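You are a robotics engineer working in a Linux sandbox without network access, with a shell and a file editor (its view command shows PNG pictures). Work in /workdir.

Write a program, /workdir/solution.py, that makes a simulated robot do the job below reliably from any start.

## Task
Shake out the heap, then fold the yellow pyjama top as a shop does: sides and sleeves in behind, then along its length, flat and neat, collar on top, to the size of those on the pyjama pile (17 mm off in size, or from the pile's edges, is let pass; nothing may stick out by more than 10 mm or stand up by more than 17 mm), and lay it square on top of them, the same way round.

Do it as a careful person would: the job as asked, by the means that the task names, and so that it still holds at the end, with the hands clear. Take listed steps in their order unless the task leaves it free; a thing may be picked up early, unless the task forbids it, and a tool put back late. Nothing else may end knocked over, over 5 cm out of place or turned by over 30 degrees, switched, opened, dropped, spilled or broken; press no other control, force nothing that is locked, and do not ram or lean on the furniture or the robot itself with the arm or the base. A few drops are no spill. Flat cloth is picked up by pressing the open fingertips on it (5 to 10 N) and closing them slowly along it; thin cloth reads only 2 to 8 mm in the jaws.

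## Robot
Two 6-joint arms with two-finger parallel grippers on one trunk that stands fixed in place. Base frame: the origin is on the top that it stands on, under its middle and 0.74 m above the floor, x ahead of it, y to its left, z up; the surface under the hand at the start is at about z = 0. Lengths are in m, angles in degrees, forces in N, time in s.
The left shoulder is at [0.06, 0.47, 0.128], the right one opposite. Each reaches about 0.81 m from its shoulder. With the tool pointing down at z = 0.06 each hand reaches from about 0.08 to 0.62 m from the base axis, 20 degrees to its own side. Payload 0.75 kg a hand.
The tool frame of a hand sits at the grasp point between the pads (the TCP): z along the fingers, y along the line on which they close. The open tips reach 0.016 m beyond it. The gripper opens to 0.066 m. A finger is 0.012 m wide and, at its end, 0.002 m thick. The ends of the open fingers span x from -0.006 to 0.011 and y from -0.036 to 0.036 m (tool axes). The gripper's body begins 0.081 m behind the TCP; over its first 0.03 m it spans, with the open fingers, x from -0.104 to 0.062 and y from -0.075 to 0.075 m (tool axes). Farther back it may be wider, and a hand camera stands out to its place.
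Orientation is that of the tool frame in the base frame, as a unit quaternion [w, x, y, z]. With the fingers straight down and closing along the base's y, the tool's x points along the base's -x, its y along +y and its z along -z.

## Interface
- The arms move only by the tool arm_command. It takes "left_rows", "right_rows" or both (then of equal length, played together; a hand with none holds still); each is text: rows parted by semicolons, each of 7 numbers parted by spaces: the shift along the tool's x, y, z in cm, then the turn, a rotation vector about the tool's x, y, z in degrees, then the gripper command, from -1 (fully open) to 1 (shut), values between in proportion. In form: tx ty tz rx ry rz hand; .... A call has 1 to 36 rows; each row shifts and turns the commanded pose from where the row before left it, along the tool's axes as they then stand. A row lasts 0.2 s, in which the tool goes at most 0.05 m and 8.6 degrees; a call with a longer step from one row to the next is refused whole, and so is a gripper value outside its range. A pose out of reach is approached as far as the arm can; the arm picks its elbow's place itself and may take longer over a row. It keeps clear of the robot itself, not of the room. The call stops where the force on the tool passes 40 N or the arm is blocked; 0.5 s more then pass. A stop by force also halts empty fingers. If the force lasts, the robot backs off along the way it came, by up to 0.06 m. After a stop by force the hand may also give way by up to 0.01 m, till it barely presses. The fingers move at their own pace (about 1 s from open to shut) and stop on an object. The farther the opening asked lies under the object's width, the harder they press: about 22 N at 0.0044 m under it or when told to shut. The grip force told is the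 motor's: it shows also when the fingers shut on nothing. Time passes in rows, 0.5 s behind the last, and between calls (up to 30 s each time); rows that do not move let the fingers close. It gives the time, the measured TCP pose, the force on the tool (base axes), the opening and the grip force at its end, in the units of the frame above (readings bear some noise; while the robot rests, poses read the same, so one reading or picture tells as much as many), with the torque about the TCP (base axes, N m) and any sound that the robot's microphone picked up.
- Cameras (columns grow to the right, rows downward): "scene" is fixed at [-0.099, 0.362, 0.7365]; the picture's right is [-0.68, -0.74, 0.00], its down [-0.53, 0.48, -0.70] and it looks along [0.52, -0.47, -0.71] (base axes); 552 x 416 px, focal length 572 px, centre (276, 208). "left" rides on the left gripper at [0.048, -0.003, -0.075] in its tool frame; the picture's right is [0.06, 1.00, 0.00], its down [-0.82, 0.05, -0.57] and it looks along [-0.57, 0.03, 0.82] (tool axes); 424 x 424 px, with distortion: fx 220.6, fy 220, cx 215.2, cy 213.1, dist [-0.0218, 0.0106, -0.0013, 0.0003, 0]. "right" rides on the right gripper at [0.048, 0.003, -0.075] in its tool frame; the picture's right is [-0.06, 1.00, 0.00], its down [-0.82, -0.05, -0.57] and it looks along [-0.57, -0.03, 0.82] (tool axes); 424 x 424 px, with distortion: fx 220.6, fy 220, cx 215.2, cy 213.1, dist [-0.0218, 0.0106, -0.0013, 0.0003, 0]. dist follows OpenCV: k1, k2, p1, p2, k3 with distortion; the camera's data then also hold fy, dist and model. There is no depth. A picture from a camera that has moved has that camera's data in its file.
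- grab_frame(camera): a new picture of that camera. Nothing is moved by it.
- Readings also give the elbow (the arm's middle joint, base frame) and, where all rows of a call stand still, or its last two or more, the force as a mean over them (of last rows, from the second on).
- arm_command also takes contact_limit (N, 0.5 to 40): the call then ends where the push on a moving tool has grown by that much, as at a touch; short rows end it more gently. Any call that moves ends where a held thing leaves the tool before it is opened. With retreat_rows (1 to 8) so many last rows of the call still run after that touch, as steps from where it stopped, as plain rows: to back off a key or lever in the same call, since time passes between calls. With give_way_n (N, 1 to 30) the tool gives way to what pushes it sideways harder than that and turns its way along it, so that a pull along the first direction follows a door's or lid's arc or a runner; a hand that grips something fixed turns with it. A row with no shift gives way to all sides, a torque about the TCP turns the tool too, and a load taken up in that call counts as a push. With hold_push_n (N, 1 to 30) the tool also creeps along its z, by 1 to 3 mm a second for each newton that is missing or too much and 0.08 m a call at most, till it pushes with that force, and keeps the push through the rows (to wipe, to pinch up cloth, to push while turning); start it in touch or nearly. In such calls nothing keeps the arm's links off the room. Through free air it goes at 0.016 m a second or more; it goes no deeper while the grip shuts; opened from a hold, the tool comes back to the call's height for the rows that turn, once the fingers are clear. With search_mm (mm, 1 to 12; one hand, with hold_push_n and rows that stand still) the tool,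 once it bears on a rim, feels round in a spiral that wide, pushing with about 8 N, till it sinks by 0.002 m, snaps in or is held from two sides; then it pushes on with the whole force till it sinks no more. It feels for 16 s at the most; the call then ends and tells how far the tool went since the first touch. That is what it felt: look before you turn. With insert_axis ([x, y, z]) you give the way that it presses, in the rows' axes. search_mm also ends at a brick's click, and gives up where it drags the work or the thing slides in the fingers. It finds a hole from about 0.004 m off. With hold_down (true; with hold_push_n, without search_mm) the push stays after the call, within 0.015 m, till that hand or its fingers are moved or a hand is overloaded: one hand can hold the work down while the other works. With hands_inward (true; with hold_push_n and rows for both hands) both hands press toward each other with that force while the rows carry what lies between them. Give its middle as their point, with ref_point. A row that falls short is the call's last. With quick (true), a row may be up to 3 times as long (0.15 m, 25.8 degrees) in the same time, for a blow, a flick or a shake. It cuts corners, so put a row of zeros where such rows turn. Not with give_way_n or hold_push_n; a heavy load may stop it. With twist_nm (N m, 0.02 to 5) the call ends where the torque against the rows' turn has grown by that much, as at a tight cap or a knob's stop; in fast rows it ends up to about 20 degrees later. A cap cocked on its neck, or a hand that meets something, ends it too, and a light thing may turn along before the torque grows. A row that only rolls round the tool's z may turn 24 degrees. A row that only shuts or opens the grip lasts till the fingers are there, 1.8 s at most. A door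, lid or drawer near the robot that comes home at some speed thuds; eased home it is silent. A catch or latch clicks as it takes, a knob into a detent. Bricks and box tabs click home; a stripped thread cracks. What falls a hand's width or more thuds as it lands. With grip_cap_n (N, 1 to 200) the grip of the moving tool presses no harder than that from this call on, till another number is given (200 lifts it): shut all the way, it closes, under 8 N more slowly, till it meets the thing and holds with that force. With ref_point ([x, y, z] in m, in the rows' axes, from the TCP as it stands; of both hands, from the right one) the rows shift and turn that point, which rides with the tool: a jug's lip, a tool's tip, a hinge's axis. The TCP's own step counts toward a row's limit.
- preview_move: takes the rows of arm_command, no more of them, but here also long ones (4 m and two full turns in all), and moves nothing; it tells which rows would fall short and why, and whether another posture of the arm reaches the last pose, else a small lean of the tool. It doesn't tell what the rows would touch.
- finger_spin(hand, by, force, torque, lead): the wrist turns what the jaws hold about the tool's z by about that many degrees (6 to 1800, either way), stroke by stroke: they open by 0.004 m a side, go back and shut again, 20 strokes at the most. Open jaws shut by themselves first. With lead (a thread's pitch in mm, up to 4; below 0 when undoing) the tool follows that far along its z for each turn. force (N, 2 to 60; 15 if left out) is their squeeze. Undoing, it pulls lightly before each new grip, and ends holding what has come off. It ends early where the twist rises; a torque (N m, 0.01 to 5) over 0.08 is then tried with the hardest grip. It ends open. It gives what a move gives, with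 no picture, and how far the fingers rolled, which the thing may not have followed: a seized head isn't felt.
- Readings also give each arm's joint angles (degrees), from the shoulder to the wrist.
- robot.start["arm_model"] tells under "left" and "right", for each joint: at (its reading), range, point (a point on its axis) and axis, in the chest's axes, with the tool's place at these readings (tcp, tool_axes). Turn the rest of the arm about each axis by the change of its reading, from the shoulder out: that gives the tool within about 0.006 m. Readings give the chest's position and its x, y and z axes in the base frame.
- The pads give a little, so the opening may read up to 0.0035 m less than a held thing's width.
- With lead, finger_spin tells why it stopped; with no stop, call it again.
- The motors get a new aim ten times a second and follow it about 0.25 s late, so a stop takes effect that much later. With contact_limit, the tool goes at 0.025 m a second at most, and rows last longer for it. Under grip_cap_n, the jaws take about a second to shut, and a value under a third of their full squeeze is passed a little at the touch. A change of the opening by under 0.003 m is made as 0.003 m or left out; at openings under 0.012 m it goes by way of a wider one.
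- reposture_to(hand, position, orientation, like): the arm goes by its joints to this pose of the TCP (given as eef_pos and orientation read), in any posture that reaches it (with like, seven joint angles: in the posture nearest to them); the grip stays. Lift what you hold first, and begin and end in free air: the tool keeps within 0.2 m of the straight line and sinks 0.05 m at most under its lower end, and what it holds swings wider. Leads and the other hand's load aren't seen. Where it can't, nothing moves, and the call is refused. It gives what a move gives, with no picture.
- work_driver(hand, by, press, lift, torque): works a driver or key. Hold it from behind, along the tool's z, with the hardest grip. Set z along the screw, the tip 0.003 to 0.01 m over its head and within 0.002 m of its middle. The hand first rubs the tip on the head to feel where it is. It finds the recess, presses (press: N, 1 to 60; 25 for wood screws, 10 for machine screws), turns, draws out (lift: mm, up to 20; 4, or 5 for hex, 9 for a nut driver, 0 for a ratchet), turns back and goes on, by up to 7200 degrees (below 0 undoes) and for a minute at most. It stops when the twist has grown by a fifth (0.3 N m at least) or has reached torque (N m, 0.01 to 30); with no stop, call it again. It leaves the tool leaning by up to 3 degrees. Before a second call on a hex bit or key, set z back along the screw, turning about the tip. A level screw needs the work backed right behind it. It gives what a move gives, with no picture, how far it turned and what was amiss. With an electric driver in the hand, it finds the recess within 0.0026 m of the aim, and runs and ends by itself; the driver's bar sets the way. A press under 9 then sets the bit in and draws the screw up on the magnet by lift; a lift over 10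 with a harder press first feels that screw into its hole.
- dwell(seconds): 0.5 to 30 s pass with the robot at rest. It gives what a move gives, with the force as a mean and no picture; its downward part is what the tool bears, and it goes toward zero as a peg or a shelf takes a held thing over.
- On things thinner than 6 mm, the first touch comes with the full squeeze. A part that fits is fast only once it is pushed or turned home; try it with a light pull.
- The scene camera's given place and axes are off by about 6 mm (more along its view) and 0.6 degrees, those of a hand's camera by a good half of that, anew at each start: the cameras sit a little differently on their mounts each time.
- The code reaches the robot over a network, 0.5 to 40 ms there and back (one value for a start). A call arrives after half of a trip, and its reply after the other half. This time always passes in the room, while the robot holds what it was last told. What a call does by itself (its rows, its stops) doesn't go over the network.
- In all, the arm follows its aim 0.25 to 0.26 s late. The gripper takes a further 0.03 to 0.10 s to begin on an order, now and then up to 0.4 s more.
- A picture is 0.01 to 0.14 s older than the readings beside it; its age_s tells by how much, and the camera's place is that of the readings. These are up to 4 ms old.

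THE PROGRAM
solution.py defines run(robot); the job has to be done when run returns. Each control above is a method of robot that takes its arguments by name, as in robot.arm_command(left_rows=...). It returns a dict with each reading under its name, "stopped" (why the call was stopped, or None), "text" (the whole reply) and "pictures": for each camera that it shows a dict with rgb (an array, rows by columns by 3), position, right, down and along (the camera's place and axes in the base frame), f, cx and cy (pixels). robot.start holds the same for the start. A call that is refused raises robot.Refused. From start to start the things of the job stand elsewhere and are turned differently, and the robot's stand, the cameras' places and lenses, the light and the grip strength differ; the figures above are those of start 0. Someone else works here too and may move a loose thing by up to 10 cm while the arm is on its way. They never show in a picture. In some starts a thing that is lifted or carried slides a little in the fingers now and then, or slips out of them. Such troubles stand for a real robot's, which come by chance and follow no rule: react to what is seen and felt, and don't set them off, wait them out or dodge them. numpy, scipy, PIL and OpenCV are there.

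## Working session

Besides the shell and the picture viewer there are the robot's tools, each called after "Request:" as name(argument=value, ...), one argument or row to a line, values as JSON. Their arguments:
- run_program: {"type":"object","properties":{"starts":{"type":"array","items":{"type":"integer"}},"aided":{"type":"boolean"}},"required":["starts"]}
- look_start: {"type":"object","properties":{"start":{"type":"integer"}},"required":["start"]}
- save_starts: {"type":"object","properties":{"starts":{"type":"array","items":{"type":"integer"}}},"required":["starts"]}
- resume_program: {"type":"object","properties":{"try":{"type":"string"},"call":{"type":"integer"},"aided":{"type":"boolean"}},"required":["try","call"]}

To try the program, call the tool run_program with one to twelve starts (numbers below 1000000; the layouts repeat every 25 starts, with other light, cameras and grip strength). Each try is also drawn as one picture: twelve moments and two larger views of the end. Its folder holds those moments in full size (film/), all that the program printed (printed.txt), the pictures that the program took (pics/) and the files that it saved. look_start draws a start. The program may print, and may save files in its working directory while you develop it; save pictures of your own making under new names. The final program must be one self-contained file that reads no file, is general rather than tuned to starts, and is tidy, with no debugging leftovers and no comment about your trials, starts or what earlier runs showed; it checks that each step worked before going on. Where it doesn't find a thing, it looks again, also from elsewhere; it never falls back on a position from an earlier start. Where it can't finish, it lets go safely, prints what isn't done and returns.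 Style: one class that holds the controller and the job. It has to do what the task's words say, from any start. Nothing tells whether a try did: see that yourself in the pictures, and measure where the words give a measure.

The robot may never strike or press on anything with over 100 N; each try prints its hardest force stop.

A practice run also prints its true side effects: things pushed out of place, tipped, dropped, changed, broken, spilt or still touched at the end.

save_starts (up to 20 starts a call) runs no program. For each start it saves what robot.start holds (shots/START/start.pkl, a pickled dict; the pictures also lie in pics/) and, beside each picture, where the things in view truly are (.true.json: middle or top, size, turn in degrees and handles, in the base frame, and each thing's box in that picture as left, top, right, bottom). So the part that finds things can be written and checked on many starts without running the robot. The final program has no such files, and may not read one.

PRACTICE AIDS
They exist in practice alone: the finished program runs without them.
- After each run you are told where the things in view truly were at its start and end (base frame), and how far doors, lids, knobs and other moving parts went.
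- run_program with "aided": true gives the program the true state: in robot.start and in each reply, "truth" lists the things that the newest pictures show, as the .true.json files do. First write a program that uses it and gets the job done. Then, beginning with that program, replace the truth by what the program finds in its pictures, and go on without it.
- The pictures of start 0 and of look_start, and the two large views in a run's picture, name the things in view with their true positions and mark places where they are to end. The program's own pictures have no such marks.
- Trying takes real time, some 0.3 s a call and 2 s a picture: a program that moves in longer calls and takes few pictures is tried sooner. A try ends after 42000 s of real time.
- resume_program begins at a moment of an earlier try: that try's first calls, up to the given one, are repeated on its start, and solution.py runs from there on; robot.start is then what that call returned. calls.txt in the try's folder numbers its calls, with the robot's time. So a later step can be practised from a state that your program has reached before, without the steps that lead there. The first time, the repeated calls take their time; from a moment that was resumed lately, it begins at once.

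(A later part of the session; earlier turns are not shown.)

Request:
run_program(
  starts=[0,1,2,3,4,5,6,7,8,9,10,11],
  aided=true,
)

```text
start 0: the program ran to its end; ended at 128 s after 111 calls; force stops 0; side effects: none; picture: runs/010_start0/film.png
truly, at the start (base frame, m): yellow pyjama top middle [0.288, 0.057, 0.032], its own corners (two of the hem, then the upper outer ends) [[0.209, 0.053, 0.001], [0.281, 0.062, 0.001], [0.337, -0.041, 0.001], [0.233, 0.134, 0.001]], the middle of its top edge [0.372, 0.035, 0.005], 20% lying open; folded pyjama top middle [0.374, -0.37, 0.031], turned -88.0 degrees; folded pyjama top middle [0.384, -0.365, 0.01], turned -91.0 degrees
truly, at the end (base frame, m): yellow pyjama top middle [0.404, -0.123, 0.02], its own corners (two of the hem, then the upper outer ends) [[0.435, -0.179, 0.043], [0.155, -0.135, 0.016], [0.495, -0.153, 0.065], [0.404, -0.027, 0.009]], the middle of its top edge [0.494, -0.156, 0.002], 32% lying open; folded pyjama top middle [0.374, -0.37, 0.031], turned -88.0 degrees; folded pyjama top middle [0.384, -0.365, 0.01], turned -91.0 degrees
failed 'NoneType' object is not subscriptable
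0 real 539

start 1: the program ran to its end; ended at 141 s after 121 calls; force stops 0; side effects: pj top is still touched; picture: runs/010_start1/film.png
truly, at the start (base frame, m): yellow pyjama top middle [0.288, 0.057, 0.032], its own corners (two of the hem, then the upper outer ends) [[0.209, 0.053, 0.001], [0.281, 0.062, 0.001], [0.337, -0.041, 0.001], [0.233, 0.134, 0.001]], the middle of its top edge [0.372, 0.035, 0.005], 20% lying open; folded pyjama top middle [0.317, -0.428, 0.031], turned -75.0 degrees; folded pyjama top middle [0.326, -0.415, 0.01], turned -77.0 degrees
truly, at the end (base frame, m): yellow pyjama top middle [0.381, 0.028, 0.004], its own corners (two of the hem, then the upper outer ends) [[0.15, 0.182, 0.01], [0.162, -0.135, 0.01], [0.499, -0.205, 0.011], [0.477, 0.235, 0.001]], the middle of its top edge [0.579, 0.034, 0.002], 98% lying open
failed NOT HELD
1 real 624

start 2: the program ran to its end; ended at 170 s after 145 calls; force stops 0; side effects: pj top is still touched; picture: runs/010_start2/film.png
truly, at the start (base frame, m): yellow pyjama top middle [0.282, 0.039, 0.032], its own corners (two of the hem, then the upper outer ends) [[0.361, 0.044, 0.001], [0.289, 0.035, 0.001], [0.233, 0.137, 0.001], [0.337, -0.038, 0.001]], the middle of its top edge [0.198, 0.061, 0.005], 20% lying open; folded pyjama top middle [0.385, -0.43, 0.031], turned -69.0 degrees; folded pyjama top middle [0.393, -0.422, 0.01], turned -71.0 degrees
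truly, at the end (base frame, m): yellow pyjama top middle [0.347, 0.012, 0.007], its own corners (two of the hem, then the upper outer ends) [[0.121, -0.132, 0.006], [0.137, 0.082, 0.017], [0.393, 0.155, 0.013], [0.424, -0.114, 0.006]], the middle of its top edge [0.548, 0.024, 0.002], 81% lying open; folded pyjama top middle [0.385, -0.43, 0.031], turned -69.0 degrees; folded pyjama top middle [0.393, -0.422, 0.01], turned -71.0 degrees
failed NOT HELD
2 real 746

start 3: the program ran to its end; ended at 246 s after 191 calls; force stops 0; side effects: pj top is still touched; picture: runs/010_start3/film.png
truly, at the start (base frame, m): yellow pyjama top middle [0.288, 0.057, 0.032], its own corners (two of the hem, then the upper outer ends) [[0.209, 0.053, 0.001], [0.281, 0.062, 0.001], [0.337, -0.041, 0.001], [0.233, 0.134, 0.001]], the middle of its top edge [0.372, 0.035, 0.005], 20% lying open; folded pyjama top middle [0.266, -0.358, 0.031], turned -59.0 degrees; folded pyjama top middle [0.271, -0.353, 0.01], turned -61.0 degrees
truly, at the end (base frame, m): yellow pyjama top middle [0.319, 0.038, 0.009], its own corners (two of the hem, then the upper outer ends) [[0.504, 0.182, 0.003], [0.51, -0.093, 0.008], [0.279, -0.014, 0.015], [0.267, 0.108, 0.036]], the middle of its top edge [0.137, 0.056, 0.012], 66% lying open; folded pyjama top middle [0.271, -0.353, 0.01], turned -61.0 degrees; folded pyjama top middle [0.266, -0.358, 0.031], turned -59.0 degrees
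failed NOT HELD
3 real 975

start 4: the program ran to its end; ended at 140 s after 121 calls; force stops 0; side effects: pj top is still touched; picture: runs/010_start4/film.png
truly, at the start (base frame, m): yellow pyjama top middle [0.288, 0.057, 0.032], its own corners (two of the hem, then the upper outer ends) [[0.209, 0.053, 0.001], [0.281, 0.062, 0.001], [0.337, -0.041, 0.001], [0.233, 0.134, 0.001]], the middle of its top edge [0.372, 0.035, 0.005], 20% lying open; folded pyjama top middle [0.457, -0.412, 0.031], turned -117.0 degrees; folded pyjama top middle [0.466, -0.408, 0.01], turned -119.0 degrees
truly, at the end (base frame, m): yellow pyjama top middle [0.357, 0.02, 0.004], its own corners (two of the hem, then the upper outer ends) [[0.173, 0.177, 0.015], [0.144, -0.115, 0.024], [0.444, -0.219, 0.006], [0.449, 0.236, 0.001]], the middle of its top edge [0.551, 0.015, 0.002], 93% lying open; folded pyjama top middle [0.466, -0.408, 0.01], turned -119.0 degrees; folded pyjama top middle [0.457, -0.412, 0.031], turned -117.0 degrees
failed NOT HELD
4 real 615

start 5: the program ran to its end; ended at 138 s after 121 calls; force stops 0; side effects: pj top is still touched; picture: runs/010_start5/film.png
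truly, at the start (base frame, m): yellow pyjama top middle [0.282, 0.039, 0.032], its own corners (two of the hem, then the upper outer ends) [[0.361, 0.043, 0.001], [0.289, 0.034, 0.001], [0.233, 0.137, 0.001], [0.337, -0.038, 0.001]], the middle of its top edge [0.198, 0.061, 0.005], 20% lying open; folded pyjama top middle [0.359, -0.411, 0.031], turned -77.0 degrees; folded pyjama top middle [0.369, -0.399, 0.01], turned -80.0 degrees
truly, at the end (base frame, m): yellow pyjama top middle [0.378, 0.037, 0.004], its own corners (two of the hem, then the upper outer ends) [[0.161, -0.128, 0.015], [0.152, 0.188, 0.011], [0.492, 0.244, 0.01], [0.5, -0.191, 0.007]], the middle of its top edge [0.569, 0.056, 0.005], 94% lying open; folded pyjama top middle [0.369, -0.399, 0.01], turned -80.0 degrees; folded pyjama top middle [0.359, -0.411, 0.031], turned -77.0 degrees
failed NOT HELD
5 real 641

start 6: the program ran to its end; ended at 114 s after 97 calls; force stops 0; side effects: pj top is still touched; picture: runs/010_start6/film.png
truly, at the start (base frame, m): yellow pyjama top middle [0.288, 0.057, 0.032], its own corners (two of the hem, then the upper outer ends) [[0.209, 0.053, 0.001], [0.281, 0.062, 0.001], [0.337, -0.041, 0.001], [0.233, 0.134, 0.001]], the middle of its top edge [0.372, 0.035, 0.005], 20% lying open; folded pyjama top middle [0.373, -0.425, 0.031], turned -90.0 degrees; folded pyjama top middle [0.383, -0.422, 0.01], turned -92.0 degrees
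truly, at the end (base frame, m): yellow pyjama top middle [0.309, 0.032, 0.008], its own corners (two of the hem, then the upper outer ends) [[0.504, 0.151, 0.001], [0.459, -0.14, 0.011], [0.194, -0.177, 0.003], [0.234, 0.255, 0.006]], the middle of its top edge [0.334, 0.025, 0.013], 66% lying open
failed NOT HELD
6 real 441

start 7: the program ran to its end; ended at 179 s after 151 calls; force stops 0; side effects: pj top is still touched; picture: runs/010_start7/film.png
truly, at the start (base frame, m): yellow pyjama top middle [0.288, 0.057, 0.032], its own corners (two of the hem, then the upper outer ends) [[0.209, 0.053, 0.001], [0.281, 0.062, 0.001], [0.337, -0.041, 0.001], [0.233, 0.134, 0.001]], the middle of its top edge [0.372, 0.035, 0.005], 20% lying open; folded pyjama top middle [0.347, -0.354, 0.031], turned -61.0 degrees; folded pyjama top middle [0.353, -0.349, 0.01], turned -64.0 degrees
truly, at the end (base frame, m): yellow pyjama top middle [0.312, 0.053, 0.007], its own corners (two of the hem, then the upper outer ends) [[0.536, 0.188, 0.002], [0.5, -0.044, 0.025], [0.272, -0.087, 0.017], [0.23, 0.193, 0.001]], the middle of its top edge [0.13, 0.038, 0.003], 76% lying open; folded pyjama top middle [0.347, -0.354, 0.031], turned -61.0 degrees; folded pyjama top middle [0.353, -0.349, 0.01], turned -64.0 degrees
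failed NOT HELD
7 real 781

start 8: the program ran to its end; ended at 143 s after 120 calls; force stops 0; side effects: pj top is still touched; picture: runs/010_start8/film.png
truly, at the start (base frame, m): yellow pyjama top middle [0.282, 0.039, 0.032], its own corners (two of the hem, then the upper outer ends) [[0.361, 0.043, 0.001], [0.289, 0.034, 0.001], [0.233, 0.137, 0.001], [0.337, -0.038, 0.001]], the middle of its top edge [0.198, 0.061, 0.005], 20% lying open; folded pyjama top middle [0.44, -0.411, 0.031], turned -89.0 degrees; folded pyjama top middle [0.45, -0.408, 0.01], turned -92.0 degrees
truly, at the end (base frame, m): yellow pyjama top middle [0.296, 0.037, 0.262], its own corners (two of the hem, then the upper outer ends) [[0.261, -0.106, 0.04], [0.259, 0.158, 0.044], [0.346, 0.181, 0.318], [0.313, -0.15, 0.343]], the middle of its top edge [0.348, 0.051, 0.432], 19% lying open
failed the left hand cannot reach [0.09 0.15 0.43]
8 real 677

start 9: the program ran to its end; ended at 109 s after 97 calls; force stops 0; side effects: pj top is still touched; picture: runs/010_start9/film.png
truly, at the start (base frame, m): yellow pyjama top middle [0.282, 0.039, 0.032], its own corners (two of the hem, then the upper outer ends) [[0.361, 0.043, 0.001], [0.289, 0.034, 0.001], [0.233, 0.137, 0.001], [0.337, -0.038, 0.001]], the middle of its top edge [0.198, 0.061, 0.005], 20% lying open; folded pyjama top middle [0.285, -0.353, 0.031], turned -92.0 degrees; folded pyjama top middle [0.295, -0.352, 0.01], turned -95.0 degrees
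truly, at the end (base frame, m): yellow pyjama top middle [0.277, -0.002, 0.007], its own corners (two of the hem, then the upper outer ends) [[0.476, -0.123, 0.004], [0.447, 0.172, 0.003], [0.181, 0.218, 0.013], [0.211, -0.177, 0.003]], the middle of its top edge [0.295, 0.009, 0.002], 66% lying open; folded pyjama top middle [0.295, -0.352, 0.01], turned -95.0 degrees; folded pyjama top middle [0.285, -0.353, 0.031], turned -92.0 degrees
failed NOT HELD
9 real 469

start 10: the program ran to its end; ended at 115 s after 97 calls; force stops 0; side effects: pj top is still touched; picture: runs/010_start10/film.png
truly, at the start (base frame, m): yellow pyjama top middle [0.288, 0.057, 0.032], its own corners (two of the hem, then the upper outer ends) [[0.209, 0.053, 0.001], [0.281, 0.062, 0.001], [0.337, -0.041, 0.001], [0.233, 0.134, 0.001]], the middle of its top edge [0.372, 0.035, 0.005], 20% lying open; folded pyjama top middle [0.398, -0.376, 0.031], turned -75.0 degrees; folded pyjama top middle [0.407, -0.364, 0.01], turned -77.0 degrees
truly, at the end (base frame, m): yellow pyjama top middle [0.306, 0.031, 0.007], its own corners (two of the hem, then the upper outer ends) [[0.451, 0.159, 0.002], [0.466, -0.136, 0.001], [0.201, -0.184, 0.003], [0.218, 0.255, 0.016]], the middle of its top edge [0.329, 0.03, 0.007], 66% lying open; folded pyjama top middle [0.407, -0.364, 0.01], turned -77.0 degrees; folded pyjama top middle [0.398, -0.376, 0.031], turned -75.0 degrees
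failed NOT HELD
10 real 517

start 11: the program ran to its end; ended at 142 s after 121 calls; force stops 0; side effects: pj top is still touched; picture: runs/010_start11/film.png
truly, at the start (base frame, m): yellow pyjama top middle [0.282, 0.039, 0.032], its own corners (two of the hem, then the upper outer ends) [[0.361, 0.044, 0.001], [0.289, 0.035, 0.001], [0.233, 0.137, 0.001], [0.337, -0.038, 0.001]], the middle of its top edge [0.198, 0.061, 0.005], 20% lying open; folded pyjama top middle [0.462, -0.45, 0.031], turned -87.0 degrees; folded pyjama top middle [0.473, -0.445, 0.01], turned -90.0 degrees
truly, at the end (base frame, m): yellow pyjama top middle [0.372, 0.03, 0.004], its own corners (two of the hem, then the upper outer ends) [[0.156, -0.132, 0.016], [0.146, 0.182, 0.012], [0.463, 0.253, 0.005], [0.483, -0.196, 0.009]], the middle of its top edge [0.569, 0.04, 0.005], 97% lying open; folded pyjama top middle [0.473, -0.445, 0.01], turned -90.0 degrees; folded pyjama top middle [0.462, -0.45, 0.031], turned -87.0 degrees
failed NOT HELD
11 real 602
```

```bash
cd /workdir; for s in 0 1 2 3 4 5 6 7 8 9 10 11; do echo "== $s"; grep -E "hold_push|KEEP" runs/010_start$s/log.txt | tail -n +5 | sed -E "s/^\[([0-9.]+) [^]]*\] +//; s/\{'centre.*//; s/[0-9]+ \{'hold_push_n': ([0-9.]+)[^}]*\}//; s/KEEP [0-9]+ //" | cut -c1-75 | tr '\n' ';' ; echo; done; grep -h settle runs/010_start[23]/log.txt
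```

```text
== 0
lay1 ; l [0.508 0.159 0.005] e[ 6. -1.  2.] F[7.7, -4.8, 9.8] g0.0013 ; r [ 0.468 -0.127  0.005] e[4. 4. 2.] F[7.3, 4.3, 9.5] g0.0022 ;g_hhang ;lay2 ;
== 1
lay1 ; l [0.441 0.195 0.01 ] e[ 4. -3.  7.] F[6.8, -3.3, 9.2] g0.0021 ; r [ 0.458 -0.095  0.008] e[5. 3. 5.] F[6.4, 5.4, 8.8] g0.0018 ;g_hhang ;lay2 ; l [0.537 0.161 0.013] e[ 3.  0. 10.] F[10.1, -5.3, 10.2] g0.0 ; r [ 0.55  -0.101  0.012] e[ 2. -2.  9.] F[8.1, 3.6, 9.4] g0.0 ;g_missed ;
== 2
lay1 ; l [0.473 0.164 0.   ] e[ 7. -2. -3.] F[7.5, -4.0, 10.1] g0.002 ; r [ 0.476 -0.129  0.001] e[ 6.  2. -2.] F[6.8, 4.8, 9.7] g0.0019 ;g_hhang ;lay2 ; l [ 0.531  0.168 -0.   ] e[ 1.  1. -3.] F[8.7, -4.1, 8.5] g0.0017 ; r [ 0.545 -0.062  0.006] e[1. 0. 3.] F[5.6, 2.5, 10.3] g0.0015 ;g_shang ;lay3 ; l [0.142 0.117 0.004] e[1. 3. 1.] F[-0.4, 5.5, 9.4] g0.0 ;g_missed ;
== 3
lay1 ; l [0.508 0.154 0.006] e[3. 1. 3.] F[-4.9, 5.0, 4.7] g0.0022 ; r [ 0.48  -0.128  0.004] e[ 3. -3.  1.] F[-4.9, -5.3, 8.0] g0.0027 ;g_hhang ;lay2 ; l [0.502 0.132 0.006] e[2. 1. 3.] F[7.1, -4.7, 9.6] g0.003 ; r [ 0.509 -0.101  0.005] e[ 3. -2.  2.] F[7.1, 4.4, 9.7] g0.003 ;g_shang ;lay3 ; r [ 0.426 -0.095  0.004] e[ 1. -4.  1.] F[-3.0, -5.5, 6.4] g0.0019 ; l [0.435 0.158 0.005] e[0. 4. 2.] F[-4.0, 5.0, 7.2] g0.0027 ;corners ; r [ 0.283 -0.119  0.005] e[-0. -4.  2.] F[-1.5, -6.7, 9.0] g0.0024 ; l [0.286 0.201 0.006] e[0. 3. 3.] F[-2.2, 4.8, 10.0] g0.0024 ;strip ; l [0.152 0.126 0.003] e[-4.  1. -0.] F[-2.9, 3.5, 6.9] g0.0 ; r [ 0.15  -0.073  0.002] e[-9. -2. -1.] F[-7.2, -7.3, 8.8] g0.0 ;g_missed ;
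== 4
lay1 ; l [0.45  0.202 0.004] e[2. 1. 1.] F[-3.6, 3.9, 7.9] g0.0021 ; r [ 0.455 -0.08   0.003] e[ 3.  5. -0.] F[-4.6, -5.6, 7.9] g0.0028 ;g_hhang ;lay2 ; l [0.509 0.148 0.005] e[1. 1. 2.] F[7.9, -4.6, 8.4] g0.0019 ; r [ 0.51  -0.116  0.004] e[ 2. -2.  1.] F[7.5, 4.2, 9.3] g0.0 ;g_missed ;
== 5
lay1 ; l [0.464 0.166 0.009] e[ 5. -2.  5.] F[6.3, -3.2, 7.8] g0.0038 ; r [ 0.448 -0.117  0.009] e[4. 5. 6.] F[7.4, 5.3, 9.0] g0.0019 ;g_hhang ;lay2 ; l [0.513 0.172 0.009] e[3. 0. 6.] F[7.2, -4.2, 9.3] g0.0034 ; r [ 0.539 -0.091  0.014] e[ 3. -3. 11.] F[9.1, 5.6, 9.8] g0.0 ;g_missed ;
== 6
lay1 ; l [0.502 0.158 0.002] e[ 8. -2. -1.] F[6.6, -4.0, 9.7] g0.0 ; r [ 0.463 -0.123  0.002] e[ 6.  5. -1.] F[7.6, 4.2, 9.1] g0.0018 ;g_missed ;
== 7
lay1 ; l [0.467 0.199 0.004] e[ 5. -1.  1.] F[6.1, -3.1, 9.3] g0.0015 ; r [ 0.437 -0.087  0.005] e[-2.  3.  2.] F[5.7, 4.3, 8.2] g0.0025 ;g_hhang ;lay2 ; l [0.529 0.165 0.005] e[3. 2. 2.] F[7.4, -4.3, 9.4] g0.0025 ; r [ 0.499 -0.098  0.006] e[ 3. -2.  3.] F[7.4, 4.4, 9.3] g0.0023 ;g_shang ;lay3 ; r [ 0.428 -0.082  0.005] e[ 2. -2.  2.] F[-4.5, -5.7, 7.9] g0.0034 ; l [0.434 0.185 0.005] e[-2.  5.  2.] F[-3.2, 3.9, 6.6] g0.0 ;g_missed ;
== 8
lay1 ; l [0.474 0.153 0.01 ] e[ 1. -0.  7.] F[-5.3, 4.2, 7.0] g0.0023 ; r [ 0.468 -0.112  0.009] e[ 3. -1.  6.] F[-4.2, -4.9, 6.7] g0.0023 ;g_hhang ;lay2 ; l [0.515 0.138 0.01 ] e[3. 0. 7.] F[7.9, -6.4, 9.7] g0.0039 ; r [ 0.498 -0.095  0.009] e[ 2. -2.  6.] F[7.8, 5.7, 9.9] g0.002 ;
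== 9
lay1 ; l [0.456 0.146 0.01 ] e[5. 2. 7.] F[-4.3, 5.3, 9.6] g0.0 ; r [ 0.481 -0.125  0.012] e[ 2. -0.  9.] F[-5.1, -6.5, 7.1] g0.0029 ;g_missed ;
== 10
lay1 ; l [0.481 0.164 0.001] e[ 7. -1. -2.] F[10.5, -5.2, 7.5] g0.0 ; r [ 0.462 -0.128  0.003] e[ 4.  1. -0.] F[6.9, 3.3, 10.3] g0.0023 ;g_missed ;
== 11
lay1 ; l [0.496 0.201 0.007] e[ 5. -0.  4.] F[6.7, -3.9, 8.3] g0.002 ; r [ 0.509 -0.091  0.007] e[0. 3. 4.] F[5.0, 4.8, 9.3] g0.0018 ;g_hhang ;lay2 ; l [0.533 0.152 0.008] e[3. 4. 5.] F[7.8, -4.6, 9.8] g0.0029 ; r [ 0.534 -0.085  0.01 ] e[ 2. -3.  7.] F[8.1, 3.9, 9.1] g0.0 ;g_missed ;
[129.2 569 #113]   settle left [ 6.  0. -3.] [ 4.  0. -6.] None
[129.9 570 #114]   settle right [ 4.  0. -3.] [ 4. -1. -4.] None
[163.0 724 #138]   settle left [ 4. -1.  5.] [ 5. -1. -6.] None
[163.8 724 #139]   settle right [ 5.  0. -0.] [ 5.  1. -7.] None
[134.2 540 #113]   settle right [ 2.  2. -7.] [ 2. -0. -7.] None
[135.0 541 #114]   settle left [ 4.  1. -7.] [ 4.  1. -7.] None
[168.6 708 #137]   settle right [ 5. -0.  4.] [ 5.  0. -6.] None
[169.3 709 #138]   settle left [ 4. -0.  2.] [ 5. -1. -8.] None
[182.6 753 #145]   settle right [ 8. -0. -4.] [ 4. -1. -7.] None
[199.4 806 #161]   settle left [ 6. -0. -3.] [ 4.  0. -8.] None
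[217.4 874 #168]   settle right [ 7.  0. -5.] [ 5.  0. -7.] None
[234.7 934 #184]   settle left [ 5. -1. -5.] [ 4. -0. -8.] None
```

```bash
cd /workdir; python3 dev/mv.py 010 lay1,lay2,lay3,corners,strip 0,1,2,3,4,5,7,8,11 7 1.0
```

```text
(no output)
```

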